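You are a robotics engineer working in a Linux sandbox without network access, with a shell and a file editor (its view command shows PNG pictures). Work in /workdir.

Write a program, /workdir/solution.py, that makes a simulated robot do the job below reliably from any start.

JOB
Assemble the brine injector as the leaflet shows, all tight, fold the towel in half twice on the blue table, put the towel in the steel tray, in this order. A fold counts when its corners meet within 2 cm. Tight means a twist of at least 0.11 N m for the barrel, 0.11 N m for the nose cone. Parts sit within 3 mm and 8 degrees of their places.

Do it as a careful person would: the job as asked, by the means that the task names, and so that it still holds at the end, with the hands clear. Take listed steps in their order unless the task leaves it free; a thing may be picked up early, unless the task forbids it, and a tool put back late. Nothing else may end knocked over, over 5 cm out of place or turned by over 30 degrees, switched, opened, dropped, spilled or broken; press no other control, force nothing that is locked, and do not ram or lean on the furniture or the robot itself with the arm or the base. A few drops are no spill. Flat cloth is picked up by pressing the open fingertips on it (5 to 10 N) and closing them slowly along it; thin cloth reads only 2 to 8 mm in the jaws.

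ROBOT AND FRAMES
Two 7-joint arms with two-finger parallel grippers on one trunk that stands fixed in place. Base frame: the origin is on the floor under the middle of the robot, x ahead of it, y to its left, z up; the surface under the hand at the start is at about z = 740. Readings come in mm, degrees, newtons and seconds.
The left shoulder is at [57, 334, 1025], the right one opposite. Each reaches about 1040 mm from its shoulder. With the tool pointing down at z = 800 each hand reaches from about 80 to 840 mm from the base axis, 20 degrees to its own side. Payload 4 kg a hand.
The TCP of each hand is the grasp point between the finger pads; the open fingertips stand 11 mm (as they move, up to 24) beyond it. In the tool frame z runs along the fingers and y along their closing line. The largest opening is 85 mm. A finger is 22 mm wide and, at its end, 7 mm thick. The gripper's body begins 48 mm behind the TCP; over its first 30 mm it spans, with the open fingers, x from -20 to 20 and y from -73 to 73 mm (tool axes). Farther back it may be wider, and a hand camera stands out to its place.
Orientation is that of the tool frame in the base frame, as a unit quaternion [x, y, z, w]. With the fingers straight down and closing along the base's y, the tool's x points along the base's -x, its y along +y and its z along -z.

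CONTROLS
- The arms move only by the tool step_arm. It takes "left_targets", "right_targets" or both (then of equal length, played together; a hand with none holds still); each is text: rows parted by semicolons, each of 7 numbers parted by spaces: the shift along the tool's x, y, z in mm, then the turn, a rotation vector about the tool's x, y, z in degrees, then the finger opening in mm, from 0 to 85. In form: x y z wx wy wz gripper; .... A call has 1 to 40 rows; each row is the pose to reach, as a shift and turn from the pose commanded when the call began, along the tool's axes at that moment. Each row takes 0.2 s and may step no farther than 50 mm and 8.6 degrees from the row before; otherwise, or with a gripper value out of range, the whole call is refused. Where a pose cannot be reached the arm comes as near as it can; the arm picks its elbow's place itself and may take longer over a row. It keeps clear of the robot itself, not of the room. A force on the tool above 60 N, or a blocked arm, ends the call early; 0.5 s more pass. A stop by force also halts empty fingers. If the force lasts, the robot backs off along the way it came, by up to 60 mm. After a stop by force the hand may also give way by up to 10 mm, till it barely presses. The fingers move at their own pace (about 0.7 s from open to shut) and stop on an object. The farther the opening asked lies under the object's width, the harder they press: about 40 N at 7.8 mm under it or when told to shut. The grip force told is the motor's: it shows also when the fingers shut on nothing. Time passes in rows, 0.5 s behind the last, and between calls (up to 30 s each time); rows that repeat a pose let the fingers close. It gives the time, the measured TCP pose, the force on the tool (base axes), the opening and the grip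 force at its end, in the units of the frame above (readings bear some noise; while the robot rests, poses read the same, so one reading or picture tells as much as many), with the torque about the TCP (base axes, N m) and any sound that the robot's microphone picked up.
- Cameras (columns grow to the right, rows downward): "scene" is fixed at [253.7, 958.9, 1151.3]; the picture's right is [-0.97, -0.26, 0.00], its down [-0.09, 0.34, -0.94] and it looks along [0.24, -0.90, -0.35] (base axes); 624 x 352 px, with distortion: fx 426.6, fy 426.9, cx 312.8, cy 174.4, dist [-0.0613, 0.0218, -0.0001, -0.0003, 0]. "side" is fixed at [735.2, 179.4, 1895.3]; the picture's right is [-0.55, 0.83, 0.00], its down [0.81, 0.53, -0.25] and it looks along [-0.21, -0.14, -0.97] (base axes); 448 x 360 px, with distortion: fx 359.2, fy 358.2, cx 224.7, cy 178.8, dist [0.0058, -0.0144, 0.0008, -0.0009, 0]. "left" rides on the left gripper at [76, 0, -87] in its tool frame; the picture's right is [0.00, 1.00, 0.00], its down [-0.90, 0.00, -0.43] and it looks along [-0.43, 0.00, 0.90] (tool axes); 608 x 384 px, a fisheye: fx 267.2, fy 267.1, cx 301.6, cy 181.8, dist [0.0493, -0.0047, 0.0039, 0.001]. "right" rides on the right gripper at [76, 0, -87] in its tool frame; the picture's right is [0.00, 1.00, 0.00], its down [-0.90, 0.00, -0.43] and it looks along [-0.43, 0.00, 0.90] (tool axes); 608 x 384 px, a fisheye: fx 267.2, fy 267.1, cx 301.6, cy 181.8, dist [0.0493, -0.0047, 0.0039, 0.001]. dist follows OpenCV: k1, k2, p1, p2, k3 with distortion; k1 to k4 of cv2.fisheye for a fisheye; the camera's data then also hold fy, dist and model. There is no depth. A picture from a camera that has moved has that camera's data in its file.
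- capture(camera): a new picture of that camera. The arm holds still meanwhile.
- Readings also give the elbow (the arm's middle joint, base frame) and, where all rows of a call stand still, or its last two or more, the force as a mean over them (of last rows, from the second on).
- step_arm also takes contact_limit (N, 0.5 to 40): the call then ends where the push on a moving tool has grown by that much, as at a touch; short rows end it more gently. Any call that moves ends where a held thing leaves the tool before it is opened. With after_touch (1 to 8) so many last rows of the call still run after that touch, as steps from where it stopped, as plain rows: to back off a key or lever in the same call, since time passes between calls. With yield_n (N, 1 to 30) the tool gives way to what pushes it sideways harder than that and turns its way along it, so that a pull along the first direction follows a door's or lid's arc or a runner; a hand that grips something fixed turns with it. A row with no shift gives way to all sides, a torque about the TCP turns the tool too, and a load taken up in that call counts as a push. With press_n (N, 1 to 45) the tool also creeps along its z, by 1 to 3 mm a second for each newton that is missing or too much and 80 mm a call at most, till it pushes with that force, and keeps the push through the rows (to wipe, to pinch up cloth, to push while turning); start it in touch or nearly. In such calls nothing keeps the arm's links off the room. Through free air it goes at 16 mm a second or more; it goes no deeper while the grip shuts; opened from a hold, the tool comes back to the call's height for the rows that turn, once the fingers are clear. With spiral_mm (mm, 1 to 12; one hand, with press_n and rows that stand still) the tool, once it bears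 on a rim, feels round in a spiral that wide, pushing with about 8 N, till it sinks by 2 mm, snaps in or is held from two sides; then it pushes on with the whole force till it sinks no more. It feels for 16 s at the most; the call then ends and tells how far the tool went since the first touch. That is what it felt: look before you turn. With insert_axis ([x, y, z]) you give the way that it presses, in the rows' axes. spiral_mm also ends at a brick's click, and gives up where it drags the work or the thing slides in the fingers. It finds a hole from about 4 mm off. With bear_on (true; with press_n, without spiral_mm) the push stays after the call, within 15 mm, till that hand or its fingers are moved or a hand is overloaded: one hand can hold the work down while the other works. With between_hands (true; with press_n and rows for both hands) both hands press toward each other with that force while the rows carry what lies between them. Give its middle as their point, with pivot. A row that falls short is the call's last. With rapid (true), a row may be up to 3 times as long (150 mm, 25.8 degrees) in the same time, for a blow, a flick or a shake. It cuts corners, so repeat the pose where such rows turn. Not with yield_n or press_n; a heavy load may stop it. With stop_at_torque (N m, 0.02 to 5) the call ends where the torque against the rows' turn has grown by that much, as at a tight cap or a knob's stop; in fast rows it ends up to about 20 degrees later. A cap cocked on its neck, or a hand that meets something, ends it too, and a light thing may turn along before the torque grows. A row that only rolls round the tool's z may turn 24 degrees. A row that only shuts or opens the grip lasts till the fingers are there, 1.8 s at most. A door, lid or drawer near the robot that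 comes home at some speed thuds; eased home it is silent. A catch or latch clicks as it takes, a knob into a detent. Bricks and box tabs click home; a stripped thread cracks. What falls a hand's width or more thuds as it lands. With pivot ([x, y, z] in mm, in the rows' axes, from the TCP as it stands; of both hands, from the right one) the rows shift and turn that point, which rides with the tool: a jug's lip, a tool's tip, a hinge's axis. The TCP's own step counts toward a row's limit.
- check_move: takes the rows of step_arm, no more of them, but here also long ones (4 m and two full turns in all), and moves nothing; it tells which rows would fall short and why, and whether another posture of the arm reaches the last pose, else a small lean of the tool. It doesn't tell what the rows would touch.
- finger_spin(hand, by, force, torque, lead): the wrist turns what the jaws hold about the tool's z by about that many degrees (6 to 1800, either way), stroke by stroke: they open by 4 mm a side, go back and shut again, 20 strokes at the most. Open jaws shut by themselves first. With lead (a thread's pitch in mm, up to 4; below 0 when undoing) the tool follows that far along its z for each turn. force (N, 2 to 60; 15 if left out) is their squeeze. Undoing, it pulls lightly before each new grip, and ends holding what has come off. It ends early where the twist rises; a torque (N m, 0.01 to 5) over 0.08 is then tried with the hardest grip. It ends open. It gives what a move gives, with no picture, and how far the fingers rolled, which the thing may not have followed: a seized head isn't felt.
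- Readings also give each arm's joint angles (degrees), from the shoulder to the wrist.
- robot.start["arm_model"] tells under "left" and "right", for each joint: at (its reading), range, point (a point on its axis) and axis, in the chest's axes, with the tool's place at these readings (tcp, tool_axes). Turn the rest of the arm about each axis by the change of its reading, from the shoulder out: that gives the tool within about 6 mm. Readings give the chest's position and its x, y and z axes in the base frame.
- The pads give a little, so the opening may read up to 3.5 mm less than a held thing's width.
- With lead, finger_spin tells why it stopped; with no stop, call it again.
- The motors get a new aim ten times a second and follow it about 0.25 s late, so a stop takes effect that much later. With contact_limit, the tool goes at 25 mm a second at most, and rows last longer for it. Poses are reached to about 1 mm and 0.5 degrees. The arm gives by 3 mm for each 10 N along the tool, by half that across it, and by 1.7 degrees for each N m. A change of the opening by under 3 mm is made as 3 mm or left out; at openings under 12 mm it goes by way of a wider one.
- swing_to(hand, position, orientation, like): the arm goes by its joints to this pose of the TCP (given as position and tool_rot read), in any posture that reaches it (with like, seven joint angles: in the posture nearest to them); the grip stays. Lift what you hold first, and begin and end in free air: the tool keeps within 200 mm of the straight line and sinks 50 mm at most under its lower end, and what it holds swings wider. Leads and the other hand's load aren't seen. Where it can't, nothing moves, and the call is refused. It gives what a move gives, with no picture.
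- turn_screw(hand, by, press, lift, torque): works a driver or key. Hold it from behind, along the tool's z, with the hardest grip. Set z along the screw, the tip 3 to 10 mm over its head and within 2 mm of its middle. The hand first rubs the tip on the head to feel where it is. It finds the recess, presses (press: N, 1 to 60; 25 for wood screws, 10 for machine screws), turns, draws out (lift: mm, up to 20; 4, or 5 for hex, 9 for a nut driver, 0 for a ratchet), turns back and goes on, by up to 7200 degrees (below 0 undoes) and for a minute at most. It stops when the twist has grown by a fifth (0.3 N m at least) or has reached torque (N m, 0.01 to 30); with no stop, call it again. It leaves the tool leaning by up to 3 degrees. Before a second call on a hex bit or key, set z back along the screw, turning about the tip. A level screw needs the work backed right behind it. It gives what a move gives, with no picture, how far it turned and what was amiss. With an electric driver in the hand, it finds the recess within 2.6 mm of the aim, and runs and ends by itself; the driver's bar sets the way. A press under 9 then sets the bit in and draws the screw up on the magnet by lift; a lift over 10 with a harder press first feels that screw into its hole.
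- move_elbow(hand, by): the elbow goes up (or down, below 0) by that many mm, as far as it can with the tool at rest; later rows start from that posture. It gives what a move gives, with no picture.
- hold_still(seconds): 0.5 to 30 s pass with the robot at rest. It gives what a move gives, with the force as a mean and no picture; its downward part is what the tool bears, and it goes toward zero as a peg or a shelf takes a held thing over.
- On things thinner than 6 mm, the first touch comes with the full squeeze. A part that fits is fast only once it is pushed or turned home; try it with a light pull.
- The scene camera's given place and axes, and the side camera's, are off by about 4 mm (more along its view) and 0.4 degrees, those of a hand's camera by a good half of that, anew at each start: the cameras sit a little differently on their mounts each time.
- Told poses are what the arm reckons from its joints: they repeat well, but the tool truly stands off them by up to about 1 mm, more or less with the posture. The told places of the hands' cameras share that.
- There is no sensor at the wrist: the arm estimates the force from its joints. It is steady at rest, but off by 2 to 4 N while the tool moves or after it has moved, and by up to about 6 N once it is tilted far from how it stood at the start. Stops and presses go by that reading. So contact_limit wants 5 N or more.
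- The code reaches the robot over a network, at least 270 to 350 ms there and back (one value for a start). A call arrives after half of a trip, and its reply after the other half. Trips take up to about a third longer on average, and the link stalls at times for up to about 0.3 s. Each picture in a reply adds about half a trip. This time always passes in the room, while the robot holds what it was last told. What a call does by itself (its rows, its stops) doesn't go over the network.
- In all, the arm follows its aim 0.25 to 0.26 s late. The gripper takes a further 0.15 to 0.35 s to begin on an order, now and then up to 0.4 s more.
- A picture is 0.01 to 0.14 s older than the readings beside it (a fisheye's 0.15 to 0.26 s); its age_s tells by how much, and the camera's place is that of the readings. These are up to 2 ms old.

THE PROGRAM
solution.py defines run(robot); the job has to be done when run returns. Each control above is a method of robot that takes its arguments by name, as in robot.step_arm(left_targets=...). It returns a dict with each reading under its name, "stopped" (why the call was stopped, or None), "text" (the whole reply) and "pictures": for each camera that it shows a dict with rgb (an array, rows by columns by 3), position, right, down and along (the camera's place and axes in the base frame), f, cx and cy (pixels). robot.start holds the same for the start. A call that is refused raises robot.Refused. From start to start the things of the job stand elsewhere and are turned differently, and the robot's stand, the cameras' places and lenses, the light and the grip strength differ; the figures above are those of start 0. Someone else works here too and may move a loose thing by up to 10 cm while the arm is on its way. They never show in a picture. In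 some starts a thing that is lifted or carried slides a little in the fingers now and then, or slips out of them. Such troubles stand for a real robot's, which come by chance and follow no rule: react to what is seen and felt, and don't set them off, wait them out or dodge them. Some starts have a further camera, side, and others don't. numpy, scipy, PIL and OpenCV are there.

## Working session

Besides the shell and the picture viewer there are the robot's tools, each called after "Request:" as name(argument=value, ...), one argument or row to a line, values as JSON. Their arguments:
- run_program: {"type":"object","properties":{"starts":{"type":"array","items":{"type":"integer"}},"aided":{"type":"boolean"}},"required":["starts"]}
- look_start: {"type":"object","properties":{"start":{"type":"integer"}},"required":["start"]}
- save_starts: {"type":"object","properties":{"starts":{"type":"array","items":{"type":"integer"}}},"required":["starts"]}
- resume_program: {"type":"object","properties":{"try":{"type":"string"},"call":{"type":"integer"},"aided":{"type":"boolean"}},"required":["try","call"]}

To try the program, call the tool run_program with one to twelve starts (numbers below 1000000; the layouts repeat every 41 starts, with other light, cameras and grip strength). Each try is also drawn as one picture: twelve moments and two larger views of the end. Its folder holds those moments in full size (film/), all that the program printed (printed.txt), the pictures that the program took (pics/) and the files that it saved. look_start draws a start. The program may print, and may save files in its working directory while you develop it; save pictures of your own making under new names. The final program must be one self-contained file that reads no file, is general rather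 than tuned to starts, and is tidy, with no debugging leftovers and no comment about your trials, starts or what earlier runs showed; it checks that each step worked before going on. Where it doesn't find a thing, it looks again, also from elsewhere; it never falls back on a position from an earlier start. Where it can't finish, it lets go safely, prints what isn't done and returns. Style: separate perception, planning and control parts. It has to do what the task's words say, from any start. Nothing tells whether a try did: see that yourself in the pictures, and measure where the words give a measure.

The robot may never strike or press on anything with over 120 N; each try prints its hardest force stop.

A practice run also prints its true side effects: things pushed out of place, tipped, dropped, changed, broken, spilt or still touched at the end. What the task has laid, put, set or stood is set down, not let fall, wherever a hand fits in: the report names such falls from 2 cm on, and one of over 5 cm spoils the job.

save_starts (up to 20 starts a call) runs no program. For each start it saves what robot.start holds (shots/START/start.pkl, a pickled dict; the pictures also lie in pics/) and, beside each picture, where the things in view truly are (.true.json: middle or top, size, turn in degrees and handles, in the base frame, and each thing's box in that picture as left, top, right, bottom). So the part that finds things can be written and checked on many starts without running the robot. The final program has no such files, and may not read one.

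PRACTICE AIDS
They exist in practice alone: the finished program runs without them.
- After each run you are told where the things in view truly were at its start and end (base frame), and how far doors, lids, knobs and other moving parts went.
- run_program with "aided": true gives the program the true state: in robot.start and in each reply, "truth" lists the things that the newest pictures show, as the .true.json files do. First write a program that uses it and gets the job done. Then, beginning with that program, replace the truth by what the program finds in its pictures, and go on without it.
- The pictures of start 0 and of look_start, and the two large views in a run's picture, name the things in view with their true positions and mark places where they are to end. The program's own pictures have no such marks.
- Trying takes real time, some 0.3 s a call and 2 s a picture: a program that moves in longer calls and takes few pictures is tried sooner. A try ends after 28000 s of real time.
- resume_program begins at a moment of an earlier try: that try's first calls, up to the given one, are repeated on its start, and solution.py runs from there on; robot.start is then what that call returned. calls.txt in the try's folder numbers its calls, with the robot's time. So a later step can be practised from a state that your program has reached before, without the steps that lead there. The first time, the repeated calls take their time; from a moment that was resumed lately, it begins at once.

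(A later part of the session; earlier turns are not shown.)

View /workdir/tmp/m.png

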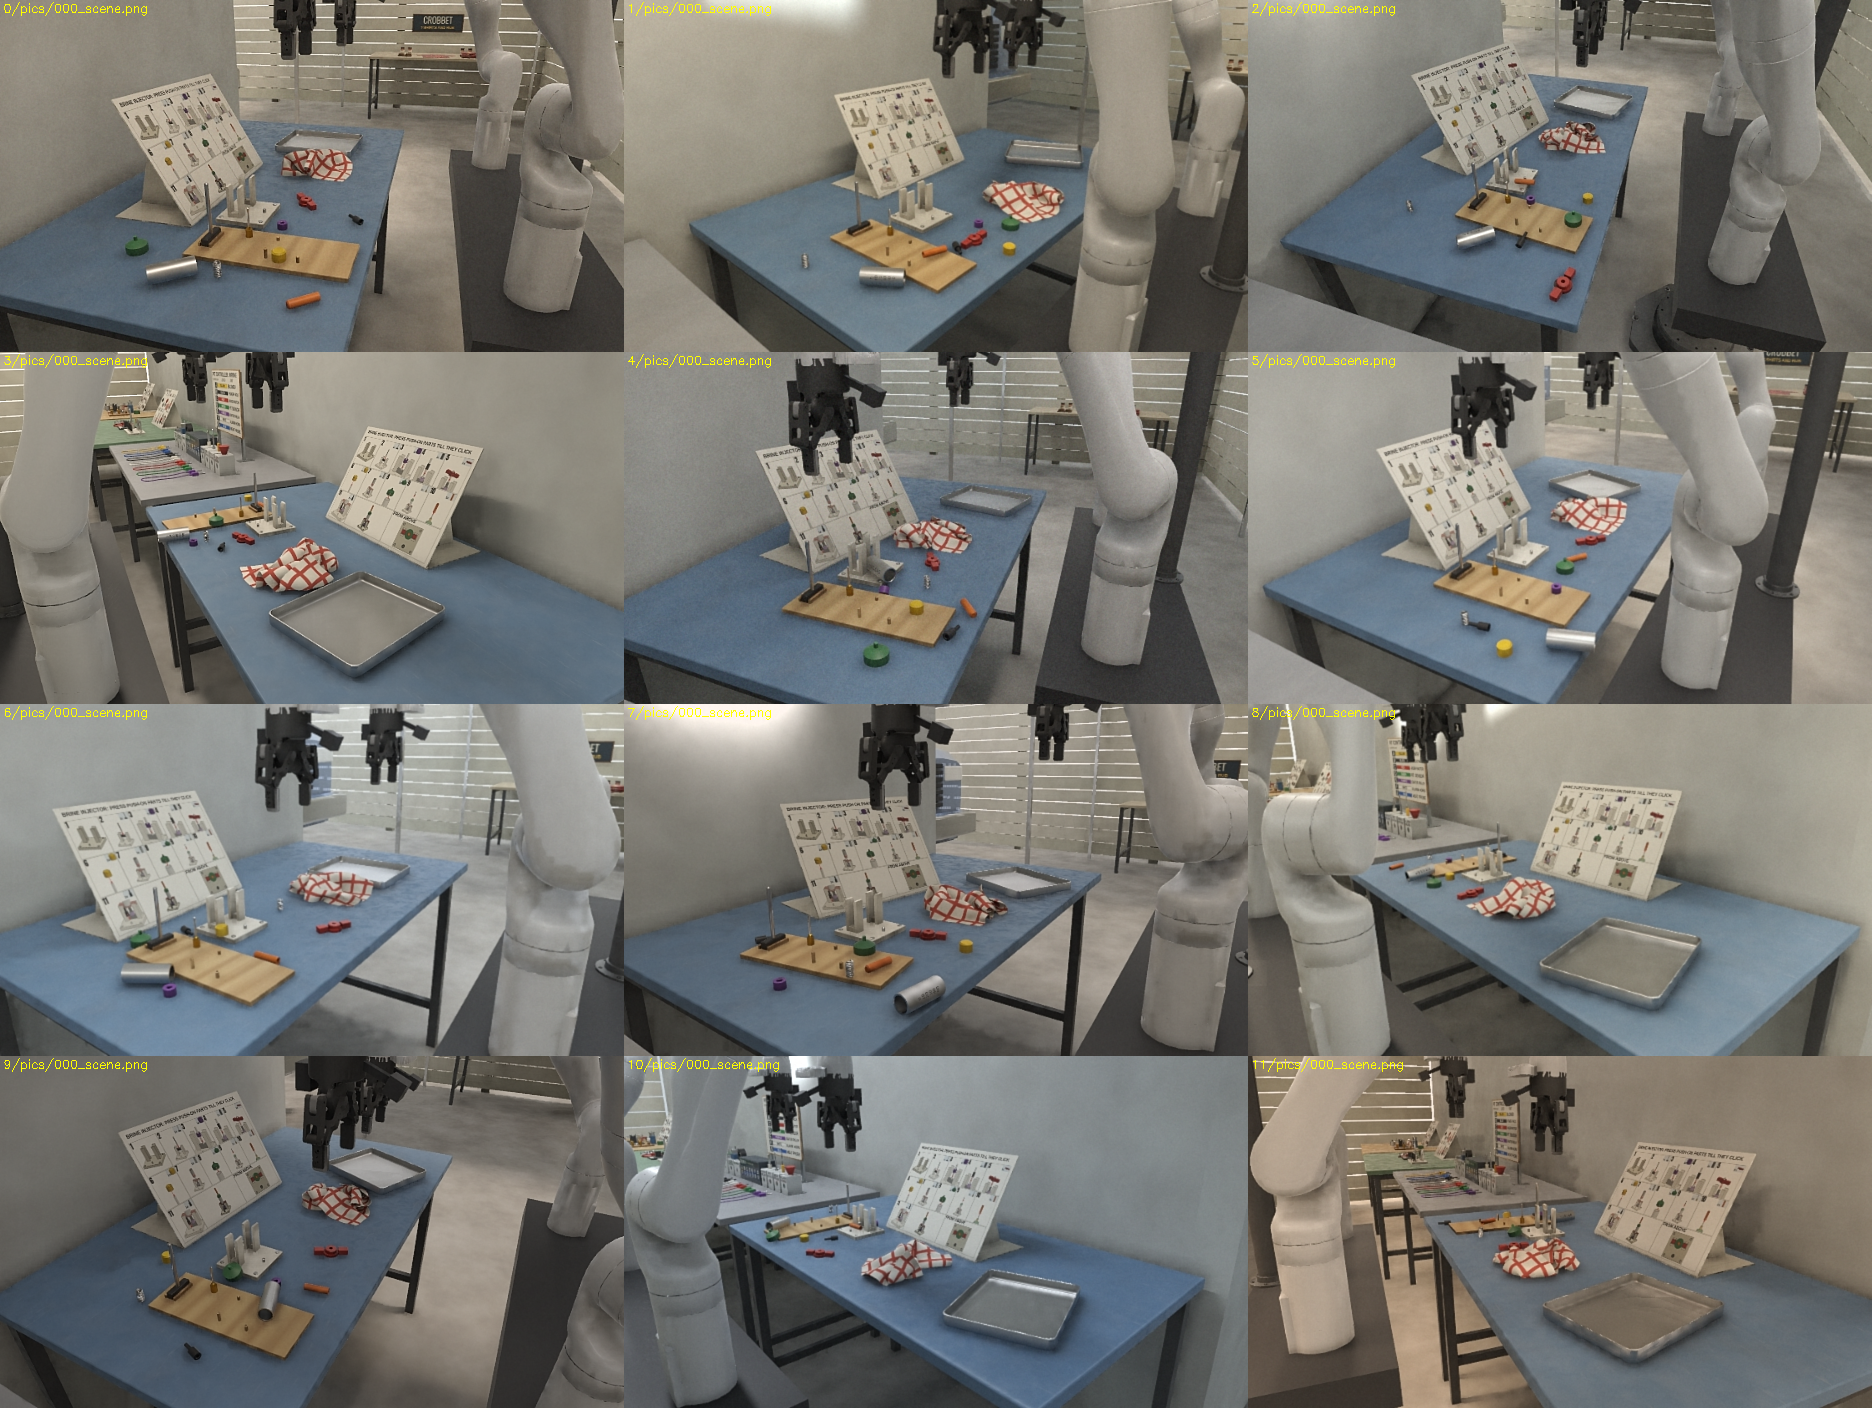

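View /workdir/tmp/a.png

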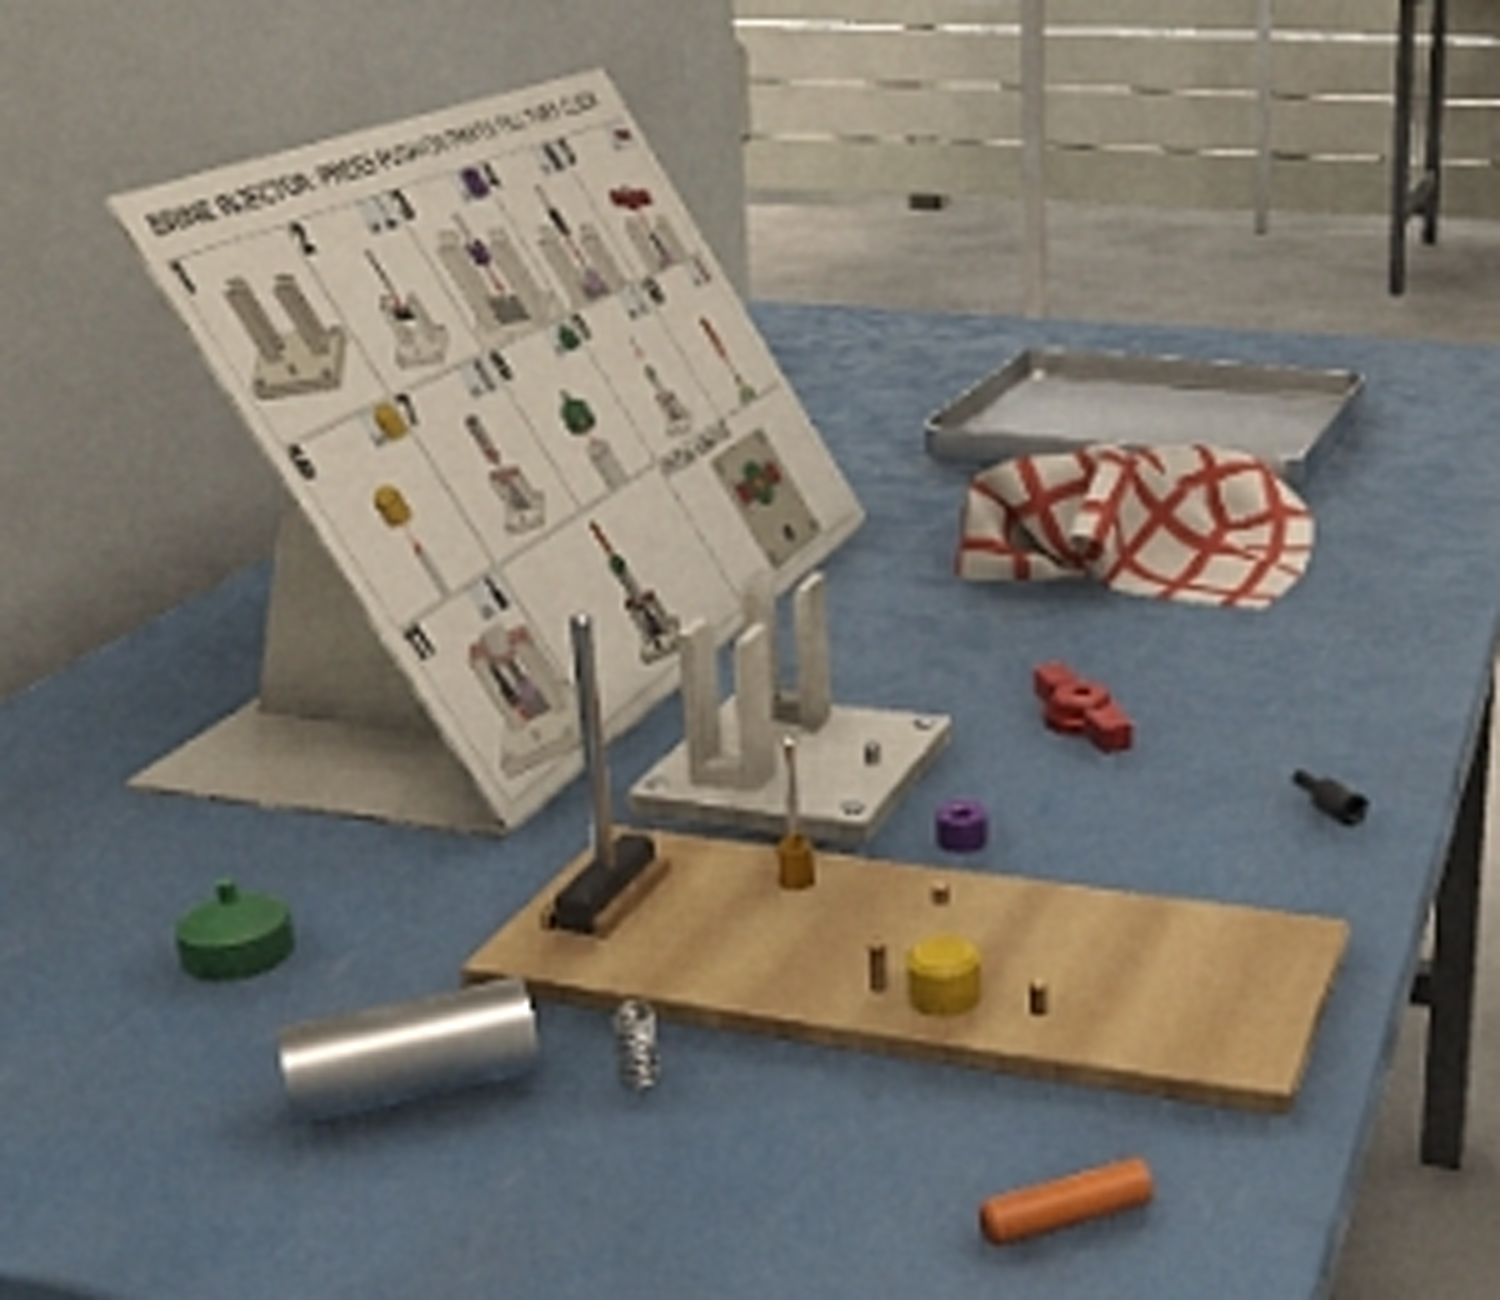

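```bash
cd /workdir; cat > tools/truth.py <<'EOF'
import json,glob,os
def truth(s):
    T={}
    for f in glob.glob(f'/workdir/shots/{s}/pics/*.true.json'):
        for t in json.load(open(f))['things']:
            T.setdefault(t['name'],t)
    return T
def starts():
    return sorted(int(x) for x in os.listdir('/workdir/shots'))
if __name__=='__main__':
    names=set()
    for s in starts(): names|=set(truth(s))
    for n in sorted(names):
        print(n)
        for s in starts():
            t=truth(s).get(n)
            if t: print('  ',s,{k:v for k,v in t.items() if k not in('name','box','corners')})
            else: print('  ',s,None)
EOF
python3 tools/truth.py | sed "s/\.0//g; s/'//g"
```

```text
barrel
   0 {centre: [644, 432, 756], size: [33, 33, 80], yaw: -141, tilt: 90, foot_top_z: [740, 773]}
   1 {centre: [433, 419, 756], size: [33, 33, 80], yaw: 34, tilt: 90, foot_top_z: [740, 773]}
   2 {centre: [596, 417, 757], size: [33, 33, 80], yaw: 133, tilt: 90, foot_top_z: [734, 779]}
   3 {centre: [303, 209, 756], size: [33, 33, 80], yaw: -98, tilt: 90, foot_top_z: [737, 776]}
   4 {centre: [530, 243, 768], size: [33, 33, 80], yaw: -32, tilt: 90, foot_top_z: [752, 785]}
   5 {centre: [252, 370, 756], size: [33, 33, 80], yaw: 109, tilt: 90, foot_top_z: [737, 776]}
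   6 {centre: [630, 465, 756], size: [33, 33, 80], yaw: -148, tilt: 90, foot_top_z: [740, 773]}
   7 {centre: [399, 459, 756], size: [33, 33, 80], yaw: 81, tilt: 90, foot_top_z: [740, 773]}
   8 {centre: [459, 334, 762], size: [33, 33, 80], yaw: -178, tilt: 99, foot_top_z: [740, 785]}
   9 {centre: [588, 291, 766], size: [33, 33, 80], yaw: 21, tilt: 90, foot_top_z: [750, 783]}
   10 {centre: [477, 359, 767], size: [33, 33, 80], yaw: -65, tilt: 90, foot_top_z: [744, 789]}
   11 {centre: [741, 238, 756], size: [33, 33, 80], yaw: -168, tilt: 90, foot_top_z: [740, 773]}
   12 {centre: [407, 450, 756], size: [33, 33, 80], yaw: -113, tilt: 90, foot_top_z: [740, 773]}
   13 {centre: [527, 439, 762], size: [33, 33, 80], yaw: 60, tilt: 81, foot_top_z: [737, 788]}
   14 {centre: [552, 228, 768], size: [33, 33, 80], yaw: 0, tilt: 95, foot_top_z: [746, 790]}
   15 {centre: [343, 113, 756], size: [33, 33, 80], yaw: 12, tilt: 90, foot_top_z: [740, 773]}
   16 {centre: [432, 538, 756], size: [33, 33, 80], yaw: 46, tilt: 90, foot_top_z: [740, 773]}
   17 {centre: [760, 350, 756], size: [33, 33, 80], yaw: -110, tilt: 90, foot_top_z: [740, 773]}
   18 {centre: [745, 383, 756], size: [33, 33, 80], yaw: -119, tilt: 90, foot_top_z: [740, 773]}
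   19 {centre: [531, 243, 756], size: [33, 33, 80], yaw: -81, tilt: 90, foot_top_z: [740, 773]}
blue table
   0 {top: [680, -75, 740], size: [1230, 680], yaw: -90}
   1 {top: [630, -75, 740], size: [1230, 680], yaw: -90}
   2 {top: [680, -75, 740], size: [1230, 680], yaw: -90}
   3 {top: [630, -75, 740], size: [1230, 680], yaw: -90}
   4 {top: [630, -25, 740], size: [1230, 680], yaw: -90}
   5 {top: [580, -125, 740], size: [1230, 680], yaw: -90}
   6 {top: [730, -25, 740], size: [1230, 680], yaw: -90}
   7 {top: [730, 25, 740], size: [1230, 680], yaw: -90}
   8 {top: [680, -25, 740], size: [1230, 680], yaw: -90}
   9 {top: [780, -75, 740], size: [1230, 680], yaw: -90}
   10 {top: [730, -75, 740], size: [1230, 680], yaw: -90}
   11 {top: [680, -125, 740], size: [1230, 680], yaw: -90}
   12 {top: [530, -75, 740], size: [1230, 680], yaw: -90}
   13 {top: [580, -125, 740], size: [1230, 680], yaw: -90}
   14 {top: [630, -75, 740], size: [1230, 680], yaw: -90}
   15 {top: [630, -125, 740], size: [1230, 680], yaw: -90}
   16 {top: [630, 25, 740], size: [1230, 680], yaw: -90}
   17 {top: [730, 25, 740], size: [1230, 680], yaw: -90}
   18 {top: [680, -25, 740], size: [1230, 680], yaw: -90}
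   19 {top: [680, 25, 740], size: [1230, 680], yaw: -90}
dose collar
   0 {centre: [523, 210, 747], size: [21, 21, 14], yaw: -112, tilt: 0, foot_top_z: [740, 754]}
   1 {centre: [437, 111, 747], size: [21, 21, 14], yaw: 180, tilt: 0, foot_top_z: [740, 754]}
   2 {centre: [528, 257, 757], size: [21, 21, 14], yaw: 54, tilt: 0, foot_top_z: [750, 764]}
   3 {centre: [340, 151, 747], size: [21, 21, 14], yaw: 162, tilt: 0, foot_top_z: [740, 754]}
   4 {centre: [492, 300, 752], size: [21, 21, 14], yaw: 175, tilt: 48, foot_top_z: [737, 767]}
   5 {centre: [349, 239, 757], size: [21, 21, 14], yaw: 46, tilt: 0, foot_top_z: [750, 764]}
   6 {centre: [568, 473, 747], size: [21, 21, 14], yaw: 43, tilt: 0, foot_top_z: [740, 754]}
   7 {centre: [620, 544, 747], size: [21, 21, 14], yaw: -168, tilt: 0, foot_top_z: [740, 754]}
   8 {centre: [598, 420, 757], size: [21, 21, 14], yaw: 145, tilt: 0, foot_top_z: [750, 764]}
   9 {centre: [617, 218, 747], size: [21, 21, 14], yaw: 164, tilt: 0, foot_top_z: [740, 754]}
   10 {centre: [742, 200, 750], size: [21, 21, 14], yaw: 71, tilt: 90, foot_top_z: [736, 763]}
   11 {centre: [708, 343, 747], size: [21, 21, 14], yaw: -51, tilt: 0, foot_top_z: [740, 754]}
   12 {centre: [264, 434, 747], size: [21, 21, 14], yaw: 6, tilt: 0, foot_top_z: [740, 754]}
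   13 {centre: [387, 301, 757], size: [21, 21, 14], yaw: -34, tilt: 0, foot_top_z: [750, 764]}
   14 {centre: [559, 355, 757], size: [21, 21, 14], yaw: -51, tilt: 0, foot_top_z: [750, 764]}
   15 {centre: [459, 377, 747], size: [21, 21, 14], yaw: 76, tilt: 0, foot_top_z: [740, 754]}
   16 {centre: [369, 350, 752], size: [21, 21, 14], yaw: 72, tilt: 40, foot_top_z: [737, 766]}
   17 {centre: [527, 512, 747], size: [21, 21, 14], yaw: 136, tilt: 0, foot_top_z: [740, 754]}
   18 {centre: [356, 406, 747], size: [21, 21, 14], yaw: -173, tilt: 0, foot_top_z: [740, 754]}
   19 {centre: [409, 447, 757], size: [21, 21, 14], yaw: -174, tilt: 0, foot_top_z: [750, 764]}
drying board
   0 {centre: [509, 310, 755], size: [120, 310, 30], yaw: -90, tilt: 0, foot_top_z: [740, 770]}
   1 {centre: [490, 320, 755], size: [120, 310, 30], yaw: -90, tilt: 0, foot_top_z: [740, 770]}
   2 {centre: [526, 312, 755], size: [120, 310, 30], yaw: -96, tilt: 0, foot_top_z: [740, 770]}
   3 {centre: [457, 309, 755], size: [120, 310, 30], yaw: -86, tilt: 0, foot_top_z: [740, 770]}
   4 {centre: [490, 370, 755], size: [120, 310, 30], yaw: -90, tilt: 0, foot_top_z: [740, 770]}
   5 {centre: [440, 270, 755], size: [120, 310, 30], yaw: -90, tilt: 0, foot_top_z: [740, 770]}
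   6 {centre: [590, 370, 755], size: [120, 310, 30], yaw: -90, tilt: 0, foot_top_z: [740, 770]}
   7 {centre: [639, 426, 755], size: [120, 310, 30], yaw: -80, tilt: 0, foot_top_z: [740, 770]}
   8 {centre: [643, 375, 755], size: [120, 310, 30], yaw: -89, tilt: 0, foot_top_z: [740, 770]}
   9 {centre: [654, 333, 755], size: [120, 310, 30], yaw: -88, tilt: 0, foot_top_z: [740, 770]}
   10 {centre: [590, 320, 755], size: [120, 310, 30], yaw: -90, tilt: 0, foot_top_z: [740, 770]}
   11 {centre: [540, 270, 755], size: [120, 310, 30], yaw: -90, tilt: 0, foot_top_z: [740, 770]}
   12 {centre: [395, 309, 755], size: [120, 310, 30], yaw: -84, tilt: 0, foot_top_z: [740, 770]}
   13 {centre: [469, 326, 755], size: [120, 310, 30], yaw: -70, tilt: 0, foot_top_z: [740, 770]}
   14 {centre: [479, 323, 755], size: [120, 310, 30], yaw: -89, tilt: 0, foot_top_z: [740, 770]}
   15 {centre: [490, 270, 755], size: [120, 310, 30], yaw: -90, tilt: 0, foot_top_z: [740, 770]}
   16 {centre: [490, 420, 755], size: [120, 310, 30], yaw: -90, tilt: 0, foot_top_z: [740, 770]}
   17 {centre: [590, 420, 755], size: [120, 310, 30], yaw: -90, tilt: 0, foot_top_z: [740, 770]}
   18 {centre: [540, 370, 755], size: [120, 310, 30], yaw: -90, tilt: 0, foot_top_z: [740, 770]}
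   19 {centre: [525, 442, 755], size: [120, 310, 30], yaw: -96, tilt: 0, foot_top_z: [740, 770]}
leaflet
   0 None
   1 None
   2 {centre: [785, -38, 873], size: [420, 193, 265], yaw: -105, tilt: 0, foot_top_z: [740, 1005]}
   3 None
   4 {centre: [735, 50, 873], size: [420, 193, 265], yaw: -101, tilt: 0, foot_top_z: [740, 1005]}
   5 {centre: [725, 62, 873], size: [420, 193, 265], yaw: -87, tilt: 0, foot_top_z: [740, 1005]}
   6 None
   7 None
   8 None
   9 None
   10 None
   11 {centre: [873, -140, 873], size: [420, 193, 265], yaw: -86, tilt: 0, foot_top_z: [740, 1005]}
   12 {centre: [727, -86, 873], size: [420, 193, 265], yaw: -84, tilt: 0, foot_top_z: [740, 1005]}
   13 None
   14 {centre: [779, -40, 873], size: [420, 193, 265], yaw: -111, tilt: 0, foot_top_z: [740, 1005]}
   15 None
   16 {centre: [734, 82, 873], size: [420, 193, 265], yaw: -94, tilt: 0, foot_top_z: [740, 1005]}
   17 None
   18 None
   19 None
needle
   0 {centre: [569, 277, 781], size: [14, 14, 62], yaw: -90, tilt: 0, foot_top_z: [750, 812]}
   1 {centre: [550, 287, 781], size: [14, 14, 62], yaw: -90, tilt: 0, foot_top_z: [750, 812]}
   2 {centre: [582, 273, 781], size: [14, 14, 62], yaw: -96, tilt: 0, foot_top_z: [750, 812]}
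   3 {centre: [519, 280, 781], size: [14, 14, 62], yaw: -86, tilt: 0, foot_top_z: [750, 812]}
   4 {centre: [550, 337, 781], size: [14, 14, 62], yaw: -90, tilt: 0, foot_top_z: [750, 812]}
   5 {centre: [500, 237, 781], size: [14, 14, 62], yaw: -90, tilt: 0, foot_top_z: [750, 812]}
   6 {centre: [650, 337, 781], size: [14, 14, 62], yaw: -90, tilt: 0, foot_top_z: [750, 812]}
   7 {centre: [704, 404, 781], size: [14, 14, 62], yaw: -80, tilt: 0, foot_top_z: [750, 812]}
   8 {centre: [704, 343, 781], size: [14, 14, 62], yaw: -89, tilt: 0, foot_top_z: [750, 812]}
   9 {centre: [715, 302, 781], size: [14, 14, 62], yaw: -88, tilt: 0, foot_top_z: [750, 812]}
   10 {centre: [650, 287, 781], size: [14, 14, 62], yaw: -90, tilt: 0, foot_top_z: [750, 812]}
   11 {centre: [600, 237, 781], size: [14, 14, 62], yaw: -90, tilt: 0, foot_top_z: [750, 812]}
   12 {centre: [458, 282, 781], size: [14, 14, 62], yaw: -84, tilt: 0, foot_top_z: [750, 812]}
   13 {centre: [537, 315, 781], size: [14, 14, 62], yaw: -70, tilt: 0, foot_top_z: [750, 812]}
   14 {centre: [540, 291, 781], size: [14, 14, 62], yaw: -89, tilt: 0, foot_top_z: [750, 812]}
   15 {centre: [550, 237, 781], size: [14, 14, 62], yaw: -90, tilt: 0, foot_top_z: [750, 812]}
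   16 {centre: [550, 387, 781], size: [14, 14, 62], yaw: -90, tilt: 0, foot_top_z: [750, 812]}
   17 {centre: [650, 387, 781], size: [14, 14, 62], yaw: -90, tilt: 0, foot_top_z: [750, 812]}
   18 {centre: [600, 337, 781], size: [14, 14, 62], yaw: -90, tilt: 0, foot_top_z: [750, 812]}
   19 {centre: [581, 402, 781], size: [14, 14, 62], yaw: -96, tilt: 0, foot_top_z: [750, 812]}
needle guard
   0 {centre: [411, 442, 747], size: [14, 14, 53], yaw: 40, tilt: 90, foot_top_z: [740, 754]}
   1 {centre: [420, 289, 757], size: [14, 14, 53], yaw: 162, tilt: 90, foot_top_z: [750, 764]}
   2 {centre: [571, 189, 759], size: [14, 14, 53], yaw: 9, tilt: 90, foot_top_z: [752, 766]}
   3 {centre: [620, 361, 747], size: [14, 14, 53], yaw: 97, tilt: 90, foot_top_z: [740, 754]}
   4 {centre: [314, 298, 747], size: [14, 14, 53], yaw: 128, tilt: 90, foot_top_z: [740, 754]}
   5 {centre: [377, 84, 747], size: [14, 14, 53], yaw: 58, tilt: 90, foot_top_z: [740, 754]}
   6 {centre: [511, 295, 747], size: [14, 14, 53], yaw: 2, tilt: 90, foot_top_z: [740, 754]}
   7 {centre: [521, 412, 757], size: [14, 14, 53], yaw: 84, tilt: 90, foot_top_z: [750, 764]}
   8 {centre: [451, 496, 747], size: [14, 14, 53], yaw: 21, tilt: 90, foot_top_z: [740, 754]}
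   9 {centre: [533, 195, 747], size: [14, 14, 53], yaw: 99, tilt: 89, foot_top_z: [737, 756]}
   10 {centre: [657, 187, 759], size: [14, 14, 53], yaw: 95, tilt: 90, foot_top_z: [752, 766]}
   11 {centre: [501, 277, 757], size: [14, 14, 53], yaw: 117, tilt: 89, foot_top_z: [747, 766]}
   12 {centre: [465, 170, 759], size: [14, 14, 53], yaw: -9, tilt: 90, foot_top_z: [752, 766]}
   13 {centre: [430, 141, 747], size: [14, 14, 53], yaw: 2, tilt: 90, foot_top_z: [739, 755]}
   14 {centre: [611, 238, 747], size: [14, 14, 53], yaw: 63, tilt: 89, foot_top_z: [737, 756]}
   15 {centre: [633, 328, 757], size: [14, 14, 53], yaw: 74, tilt: 90, foot_top_z: [750, 764]}
   16 {centre: [486, 348, 747], size: [14, 14, 53], yaw: 7, tilt: 90, foot_top_z: [740, 754]}
   17 {centre: [586, 235, 747], size: [14, 14, 53], yaw: -143, tilt: 89, foot_top_z: [737, 756]}
   18 {centre: [396, 440, 754], size: [14, 14, 53], yaw: 157, tilt: 74, foot_top_z: [740, 768]}
   19 {centre: [368, 425, 757], size: [14, 14, 53], yaw: -133, tilt: 90, foot_top_z: [750, 764]}
nose cone
   0 {centre: [761, 369, 756], size: [41, 41, 32], yaw: 128, tilt: 0, foot_top_z: [740, 772]}
   1 {centre: [377, 68, 756], size: [41, 41, 32], yaw: -132, tilt: 0, foot_top_z: [740, 772]}
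   2 {centre: [408, 297, 766], size: [41, 41, 32], yaw: 35, tilt: 0, foot_top_z: [750, 782]}
   3 {centre: [435, 257, 766], size: [41, 41, 32], yaw: -52, tilt: 0, foot_top_z: [750, 782]}
   4 {centre: [410, 488, 756], size: [41, 41, 32], yaw: -117, tilt: 0, foot_top_z: [740, 772]}
   5 {centre: [380, 137, 756], size: [41, 41, 32], yaw: 85, tilt: 0, foot_top_z: [740, 772]}
   6 {centre: [768, 378, 756], size: [41, 41, 32], yaw: -29, tilt: 0, foot_top_z: [740, 772]}
   7 {centre: [589, 372, 766], size: [41, 41, 32], yaw: -24, tilt: 0, foot_top_z: [750, 782]}
   8 {centre: [458, 244, 756], size: [41, 41, 32], yaw: -122, tilt: 0, foot_top_z: [740, 772]}
   9 {centre: [714, 240, 763], size: [41, 41, 32], yaw: -179, tilt: 23, foot_top_z: [740, 786]}
   10 {centre: [423, 281, 762], size: [41, 41, 32], yaw: 36, tilt: 22, foot_top_z: [737, 788]}
   11 {centre: [537, 132, 761], size: [41, 41, 32], yaw: -111, tilt: 18, foot_top_z: [738, 785]}
   12 {centre: [306, 292, 766], size: [41, 41, 32], yaw: 43, tilt: 0, foot_top_z: [750, 782]}
   13 {centre: [302, 334, 762], size: [41, 41, 32], yaw: 27, tilt: 18, foot_top_z: [737, 786]}
   14 {centre: [344, 90, 756], size: [41, 41, 32], yaw: 150, tilt: 0, foot_top_z: [740, 772]}
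   15 {centre: [489, 441, 756], size: [41, 41, 32], yaw: -77, tilt: 0, foot_top_z: [740, 772]}
   16 {centre: [440, 289, 756], size: [41, 41, 32], yaw: 91, tilt: 0, foot_top_z: [740, 772]}
   17 {centre: [521, 415, 766], size: [41, 41, 32], yaw: 105, tilt: 0, foot_top_z: [750, 782]}
   18 {centre: [490, 178, 756], size: [41, 41, 32], yaw: 85, tilt: 0, foot_top_z: [740, 772]}
   19 {centre: [518, 330, 756], size: [41, 41, 32], yaw: 180, tilt: 0, foot_top_z: [740, 772]}
piston
   0 {centre: [484, 343, 759], size: [26, 26, 19], yaw: 128, tilt: 0, foot_top_z: [750, 769]}
   1 {centre: [317, 171, 749], size: [26, 26, 19], yaw: -75, tilt: 0, foot_top_z: [740, 759]}
   2 {centre: [396, 198, 749], size: [26, 26, 19], yaw: -34, tilt: 0, foot_top_z: [740, 759]}
   3 {centre: [607, 457, 749], size: [26, 26, 19], yaw: -11, tilt: 0, foot_top_z: [740, 759]}
   4 {centre: [400, 349, 759], size: [26, 26, 19], yaw: -112, tilt: 0, foot_top_z: [750, 769]}
   5 {centre: [345, 432, 749], size: [26, 26, 19], yaw: -40, tilt: 0, foot_top_z: [740, 759]}
   6 {centre: [648, 268, 761], size: [26, 26, 19], yaw: -46, tilt: 0, foot_top_z: [752, 771]}
   7 {centre: [443, 242, 749], size: [26, 26, 19], yaw: 37, tilt: 0, foot_top_z: [740, 759]}
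   8 {centre: [524, 274, 749], size: [26, 26, 19], yaw: 5, tilt: 0, foot_top_z: [740, 759]}
   9 {centre: [887, 254, 749], size: [26, 26, 19], yaw: 75, tilt: 0, foot_top_z: [740, 759]}
   10 {centre: [494, 213, 749], size: [26, 26, 19], yaw: -156, tilt: 0, foot_top_z: [740, 759]}
   11 {centre: [584, 344, 754], size: [26, 26, 19], yaw: -34, tilt: 25, foot_top_z: [738, 770]}
   12 {centre: [271, 114, 749], size: [26, 26, 19], yaw: 86, tilt: 0, foot_top_z: [740, 759]}
   13 {centre: [610, 133, 749], size: [26, 26, 19], yaw: -22, tilt: 0, foot_top_z: [740, 759]}
   14 {centre: [387, 179, 749], size: [26, 26, 19], yaw: 165, tilt: 0, foot_top_z: [740, 759]}
   15 {centre: [421, 153, 749], size: [26, 26, 19], yaw: -56, tilt: 0, foot_top_z: [740, 759]}
   16 {centre: [689, 379, 749], size: [26, 26, 19], yaw: 116, tilt: 0, foot_top_z: [740, 759]}
   17 {centre: [486, 330, 749], size: [26, 26, 19], yaw: -46, tilt: 0, foot_top_z: [740, 759]}
   18 {centre: [595, 223, 761], size: [26, 26, 19], yaw: -47, tilt: 0, foot_top_z: [752, 771]}
   19 {centre: [464, 335, 749], size: [26, 26, 19], yaw: -51, tilt: 0, foot_top_z: [740, 759]}
plunger
   0 {centre: [634, 310, 809], size: [56, 16, 119], yaw: -90, tilt: 0, foot_top_z: [750, 869]}
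   1 {centre: [615, 320, 809], size: [56, 16, 119], yaw: -90, tilt: 0, foot_top_z: [750, 869]}
   2 {centre: [650, 300, 809], size: [56, 16, 119], yaw: -96, tilt: 0, foot_top_z: [750, 869]}
   3 {centre: [582, 318, 809], size: [56, 16, 119], yaw: -86, tilt: 0, foot_top_z: [750, 869]}
   4 {centre: [615, 370, 809], size: [56, 16, 119], yaw: -90, tilt: 0, foot_top_z: [750, 869]}
   5 {centre: [565, 270, 809], size: [56, 16, 119], yaw: -90, tilt: 0, foot_top_z: [750, 869]}
   6 {centre: [715, 370, 809], size: [56, 16, 119], yaw: -90, tilt: 0, foot_top_z: [750, 869]}
   7 {centre: [762, 447, 809], size: [56, 16, 119], yaw: -80, tilt: 0, foot_top_z: [750, 869]}
   8 {centre: [768, 378, 809], size: [56, 16, 119], yaw: -89, tilt: 0, foot_top_z: [750, 869]}
   9 {centre: [779, 337, 809], size: [56, 16, 119], yaw: -88, tilt: 0, foot_top_z: [750, 869]}
   10 {centre: [715, 320, 809], size: [56, 16, 119], yaw: -90, tilt: 0, foot_top_z: [750, 869]}
   11 {centre: [665, 270, 809], size: [56, 16, 119], yaw: -90, tilt: 0, foot_top_z: [750, 869]}
   12 {centre: [520, 321, 809], size: [56, 16, 119], yaw: -84, tilt: 0, foot_top_z: [750, 869]}
   13 {centre: [587, 368, 809], size: [56, 16, 119], yaw: -70, tilt: 0, foot_top_z: [750, 869]}
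   14 {centre: [604, 325, 809], size: [56, 16, 119], yaw: -89, tilt: 0, foot_top_z: [750, 869]}
   15 {centre: [615, 270, 809], size: [56, 16, 119], yaw: -90, tilt: 0, foot_top_z: [750, 869]}
   16 {centre: [615, 420, 809], size: [56, 16, 119], yaw: -90, tilt: 0, foot_top_z: [750, 869]}
   17 {centre: [715, 420, 809], size: [56, 16, 119], yaw: -90, tilt: 0, foot_top_z: [750, 869]}
   18 {centre: [665, 370, 809], size: [56, 16, 119], yaw: -90, tilt: 0, foot_top_z: [750, 869]}
   19 {centre: [649, 428, 809], size: [56, 16, 119], yaw: -96, tilt: 0, foot_top_z: [750, 869]}
return spring
   0 {centre: [573, 406, 754], size: [14, 14, 28], yaw: 11, tilt: 0, foot_top_z: [740, 768]}
   1 {centre: [592, 478, 754], size: [14, 14, 28], yaw: -116, tilt: 0, foot_top_z: [740, 768]}
   2 {centre: [806, 366, 754], size: [14, 14, 28], yaw: 94, tilt: 0, foot_top_z: [740, 768]}
   3 {centre: [378, 161, 754], size: [14, 14, 28], yaw: -100, tilt: 0, foot_top_z: [740, 768]}
   4 {centre: [423, 238, 754], size: [14, 14, 28], yaw: 75, tilt: 0, foot_top_z: [740, 768]}
   5 {centre: [453, 401, 754], size: [14, 14, 28], yaw: -169, tilt: 0, foot_top_z: [740, 768]}
   6 {centre: [653, 63, 754], size: [14, 14, 28], yaw: -141, tilt: 0, foot_top_z: [740, 768]}
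   7 {centre: [539, 464, 764], size: [14, 14, 28], yaw: -61, tilt: 0, foot_top_z: [750, 778]}
   8 {centre: [584, 534, 754], size: [14, 14, 28], yaw: 67, tilt: 0, foot_top_z: [740, 768]}
   9 {centre: [837, 386, 754], size: [14, 14, 28], yaw: 62, tilt: 0, foot_top_z: [740, 768]}
   10 {centre: [720, 455, 754], size: [14, 14, 28], yaw: 75, tilt: 0, foot_top_z: [740, 768]}
   11 {centre: [447, 165, 754], size: [14, 14, 28], yaw: -161, tilt: 0, foot_top_z: [740, 768]}
   12 {centre: [383, 32, 754], size: [14, 14, 28], yaw: -42, tilt: 0, foot_top_z: [740, 768]}
   13 {centre: [470, 302, 764], size: [14, 14, 28], yaw: -87, tilt: 0, foot_top_z: [750, 778]}
   14 {centre: [510, 453, 754], size: [14, 14, 28], yaw: -161, tilt: 0, foot_top_z: [740, 768]}
   15 {centre: [371, 286, 764], size: [14, 14, 28], yaw: -101, tilt: 0, foot_top_z: [750, 778]}
   16 {centre: [541, 339, 746], size: [14, 14, 28], yaw: 180, tilt: 90, foot_top_z: [737, 756]}
   17 {centre: [491, 278, 754], size: [14, 14, 28], yaw: 58, tilt: 0, foot_top_z: [740, 768]}
   18 {centre: [561, 413, 764], size: [14, 14, 28], yaw: -79, tilt: 0, foot_top_z: [750, 778]}
   19 {centre: [542, 574, 754], size: [14, 14, 28], yaw: 37, tilt: 0, foot_top_z: [740, 768]}
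steel tray
   0 None
   1 None
   2 None
   3 {centre: [511, -355, 752], size: [215, 255, 25], yaw: -76, tilt: 0, foot_top_z: [740, 765]}
   4 None
   5 {centre: [546, -422, 752], size: [215, 255, 25], yaw: -111, tilt: 0, foot_top_z: [740, 765]}
   6 {centre: [629, -312, 752], size: [215, 255, 25], yaw: -89, tilt: 0, foot_top_z: [740, 765]}
   7 None
   8 None
   9 {centre: [627, -426, 752], size: [215, 255, 25], yaw: -114, tilt: 0, foot_top_z: [740, 765]}
   10 None
   11 {centre: [559, -457, 752], size: [215, 255, 25], yaw: -74, tilt: 0, foot_top_z: [740, 765]}
   12 None
   13 None
   14 None
   15 None
   16 None
   17 None
   18 None
   19 None
towel
   0 {centre: [558, -160, 761], top_z: 810, own_corners: [[557, -99, 745], [647, -180, 750], [607, -212, 762], [453, -79, 743]], lies_open: 0.3}
   1 {centre: [441, -77, 759], top_z: 800, own_corners: [[437, -33, 741], [548, -107, 767], [413, -105, 795], [362, 33, 744]], lies_open: 0.3}
   2 {centre: [525, -96, 760], top_z: 798, own_corners: [[520, -44, 742], [625, -146, 743], [541, -140, 795], [400, -54, 743]], lies_open: 0.27}
   3 {centre: [508, -124, 759], top_z: 797, own_corners: [[493, -53, 746], [603, -136, 750], [522, -156, 797], [399, -39, 743]], lies_open: 0.29}
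   4 {centre: [514, -7, 761], top_z: 802, own_corners: [[512, 36, 741], [616, 1, 762], [521, -47, 799], [409, 49, 743]], lies_open: 0.25}
   5 {centre: [469, -171, 759], top_z: 805, own_corners: [[486, -116, 743], [555, -183, 756], [480, -217, 796], [361, -81, 743]], lies_open: 0.3}
   6 {centre: [629, -112, 758], top_z: 798, own_corners: [[650, -66, 743], [722, -138, 752], [662, -161, 780], [516, -32, 747]], lies_open: 0.3}
   7 {centre: [587, 17, 759], top_z: 806, own_corners: [[602, 77, 743], [671, -45, 751], [540, -7, 806], [481, 109, 744]], lies_open: 0.31}
   8 {centre: [558, -32, 759], top_z: 802, own_corners: [[569, 23, 743], [652, -44, 751], [554, -81, 794], [443, 40, 743]], lies_open: 0.3}
   9 {centre: [654, -173, 759], top_z: 796, own_corners: [[650, -129, 741], [747, -199, 750], [663, -209, 787], [557, -80, 745]], lies_open: 0.26}
   10 {centre: [586, -155, 760], top_z: 804, own_corners: [[617, -106, 741], [687, -210, 766], [559, -197, 804], [550, -42, 742]], lies_open: 0.29}
   11 {centre: [508, -136, 759], top_z: 801, own_corners: [[536, -92, 743], [585, -193, 754], [491, -153, 790], [437, -18, 746]], lies_open: 0.26}
   12 {centre: [354, -110, 759], top_z: 798, own_corners: [[349, -50, 747], [441, -103, 783], [328, -131, 786], [245, -59, 744]], lies_open: 0.25}
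   13 {centre: [429, -192, 759], top_z: 801, own_corners: [[435, -139, 743], [523, -187, 755], [418, -245, 792], [318, -106, 743]], lies_open: 0.31}
   14 {centre: [529, -79, 757], top_z: 802, own_corners: [[554, -38, 743], [631, -133, 766], [513, -189, 741], [462, 45, 745]], lies_open: 0.34}
   15 {centre: [514, -150, 760], top_z: 798, own_corners: [[490, -96, 741], [621, -128, 776], [500, -187, 796], [406, -107, 742]], lies_open: 0.28}
   16 {centre: [489, -43, 758], top_z: 799, own_corners: [[483, 4, 741], [581, -114, 741], [476, -88, 794], [389, 56, 743]], lies_open: 0.34}
   17 {centre: [616, -53, 756], top_z: 796, own_corners: [[610, -10, 743], [709, -87, 778], [648, -124, 741], [522, 45, 743]], lies_open: 0.32}
   18 {centre: [565, -27, 762], top_z: 805, own_corners: [[583, 18, 751], [651, -81, 747], [565, -43, 771], [494, 74, 742]], lies_open: 0.24}
   19 {centre: [556, 18, 760], top_z: 799, own_corners: [[577, 79, 746], [647, -11, 751], [537, -7, 787], [482, 125, 745]], lies_open: 0.26}
tray
   0 {top: [592, -392, 744], size: [209, 249], yaw: -92}
   1 {top: [575, -480, 744], size: [209, 249], yaw: -65}
   2 {top: [520, -422, 744], size: [209, 249], yaw: -103}
   3 {top: [511, -355, 744], size: [209, 249], yaw: -76}
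   4 {top: [455, -397, 744], size: [209, 249], yaw: -104}
   5 {top: [546, -422, 744], size: [209, 249], yaw: -111}
   6 {top: [629, -312, 744], size: [209, 249], yaw: -89}
   7 {top: [563, -287, 744], size: [209, 249], yaw: -115}
   8 {top: [512, -407, 744], size: [209, 249], yaw: -73}
   9 {top: [627, -426, 744], size: [209, 249], yaw: -114}
   10 {top: [608, -486, 744], size: [209, 249], yaw: -70}
   11 {top: [559, -457, 744], size: [209, 249], yaw: -74}
   12 {top: [490, -496, 744], size: [209, 249], yaw: -88}
   13 {top: [484, -502, 744], size: [209, 249], yaw: -87}
   14 {top: [549, -408, 744], size: [209, 249], yaw: -90}
   15 {top: [474, -518, 744], size: [209, 249], yaw: -109}
   16 {top: [459, -318, 744], size: [209, 249], yaw: -88}
   17 {top: [608, -338, 744], size: [209, 249], yaw: -119}
   18 {top: [499, -411, 744], size: [209, 249], yaw: -81}
   19 {top: [564, -243, 744], size: [209, 249], yaw: -87}
wide nozzle
   0 {centre: [382, 141, 747], size: [15, 15, 40], yaw: -44, tilt: 90, foot_top_z: [740, 755]}
   1 {centre: [401, 236, 748], size: [15, 15, 40], yaw: -125, tilt: 90, foot_top_z: [737, 758]}
   2 {centre: [498, 387, 751], size: [15, 15, 40], yaw: 119, tilt: 78, foot_top_z: [739, 764]}
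   3 {centre: [399, 91, 747], size: [15, 15, 40], yaw: 59, tilt: 90, foot_top_z: [740, 755]}
   4 {centre: [318, 382, 747], size: [15, 15, 40], yaw: -105, tilt: 90, foot_top_z: [740, 755]}
   5 {centre: [423, 400, 747], size: [15, 15, 40], yaw: 10, tilt: 90, foot_top_z: [740, 755]}
   6 {centre: [726, 291, 748], size: [15, 15, 40], yaw: -106, tilt: 90, foot_top_z: [737, 758]}
   7 {centre: [811, 431, 747], size: [15, 15, 40], yaw: -112, tilt: 90, foot_top_z: [740, 755]}
   8 {centre: [803, 469, 747], size: [15, 15, 40], yaw: -94, tilt: 90, foot_top_z: [739, 756]}
   9 {centre: [653, 448, 747], size: [15, 15, 40], yaw: -18, tilt: 90, foot_top_z: [740, 755]}
   10 {centre: [555, 163, 747], size: [15, 15, 40], yaw: 164, tilt: 90, foot_top_z: [740, 755]}
   11 {centre: [375, 346, 747], size: [15, 15, 40], yaw: 169, tilt: 90, foot_top_z: [740, 755]}
   12 {centre: [575, 295, 747], size: [15, 15, 40], yaw: 4, tilt: 90, foot_top_z: [737, 758]}
   13 {centre: [578, 445, 747], size: [15, 15, 40], yaw: 78, tilt: 90, foot_top_z: [737, 758]}
   14 {centre: [571, 170, 759], size: [15, 15, 40], yaw: -46, tilt: 90, foot_top_z: [752, 767]}
   15 {centre: [513, 119, 759], size: [15, 15, 40], yaw: -178, tilt: 90, foot_top_z: [749, 770]}
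   16 {centre: [354, 491, 747], size: [15, 15, 40], yaw: -177, tilt: 90, foot_top_z: [740, 755]}
   17 {centre: [577, 452, 757], size: [15, 15, 40], yaw: -87, tilt: 90, foot_top_z: [750, 765]}
   18 {centre: [610, 449, 748], size: [15, 15, 40], yaw: 132, tilt: 90, foot_top_z: [738, 758]}
   19 {centre: [385, 542, 747], size: [15, 15, 40], yaw: -127, tilt: 90, foot_top_z: [740, 755]}
winged cap
   0 {centre: [509, 78, 747], size: [80, 36, 15], yaw: 131, tilt: 0, foot_top_z: [740, 755]}
   1 {centre: [400, 180, 747], size: [80, 36, 15], yaw: -90, tilt: 0, foot_top_z: [740, 755]}
   2 {centre: [379, 475, 747], size: [80, 36, 15], yaw: 78, tilt: 0, foot_top_z: [740, 755]}
   3 {centre: [465, 117, 747], size: [80, 36, 15], yaw: -72, tilt: 0, foot_top_z: [740, 755]}
   4 {centre: [454, 124, 747], size: [80, 36, 15], yaw: 122, tilt: 0, foot_top_z: [740, 755]}
   5 {centre: [387, -23, 747], size: [80, 36, 15], yaw: -133, tilt: 0, foot_top_z: [740, 755]}
   6 {centre: [480, 100, 747], size: [80, 36, 15], yaw: 60, tilt: 0, foot_top_z: [740, 755]}
   7 {centre: [544, 224, 747], size: [80, 36, 15], yaw: 17, tilt: 0, foot_top_z: [740, 755]}
   8 {centre: [493, 103, 747], size: [80, 36, 15], yaw: 10, tilt: 0, foot_top_z: [740, 755]}
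   9 {centre: [564, 56, 747], size: [80, 36, 15], yaw: -152, tilt: 0, foot_top_z: [740, 755]}
   10 {centre: [468, 67, 747], size: [80, 36, 15], yaw: 124, tilt: 0, foot_top_z: [740, 755]}
   11 {centre: [496, 14, 747], size: [80, 36, 15], yaw: 177, tilt: 0, foot_top_z: [740, 755]}
   12 {centre: [489, 469, 747], size: [80, 36, 15], yaw: 14, tilt: 0, foot_top_z: [740, 755]}
   13 {centre: [348, 8, 747], size: [80, 36, 15], yaw: -96, tilt: 0, foot_top_z: [740, 755]}
   14 {centre: [527, 38, 747], size: [80, 36, 15], yaw: 31, tilt: 0, foot_top_z: [740, 755]}
   15 {centre: [409, 26, 747], size: [80, 36, 15], yaw: 175, tilt: 0, foot_top_z: [740, 755]}
   16 {centre: [439, 185, 747], size: [80, 36, 15], yaw: -67, tilt: 0, foot_top_z: [740, 755]}
   17 {centre: [501, 186, 747], size: [80, 36, 15], yaw: 59, tilt: 0, foot_top_z: [740, 755]}
   18 {centre: [369, 148, 747], size: [80, 36, 15], yaw: 86, tilt: 0, foot_top_z: [740, 755]}
   19 {centre: [410, 142, 747], size: [80, 36, 15], yaw: 58, tilt: 0, foot_top_z: [740, 755]}
```

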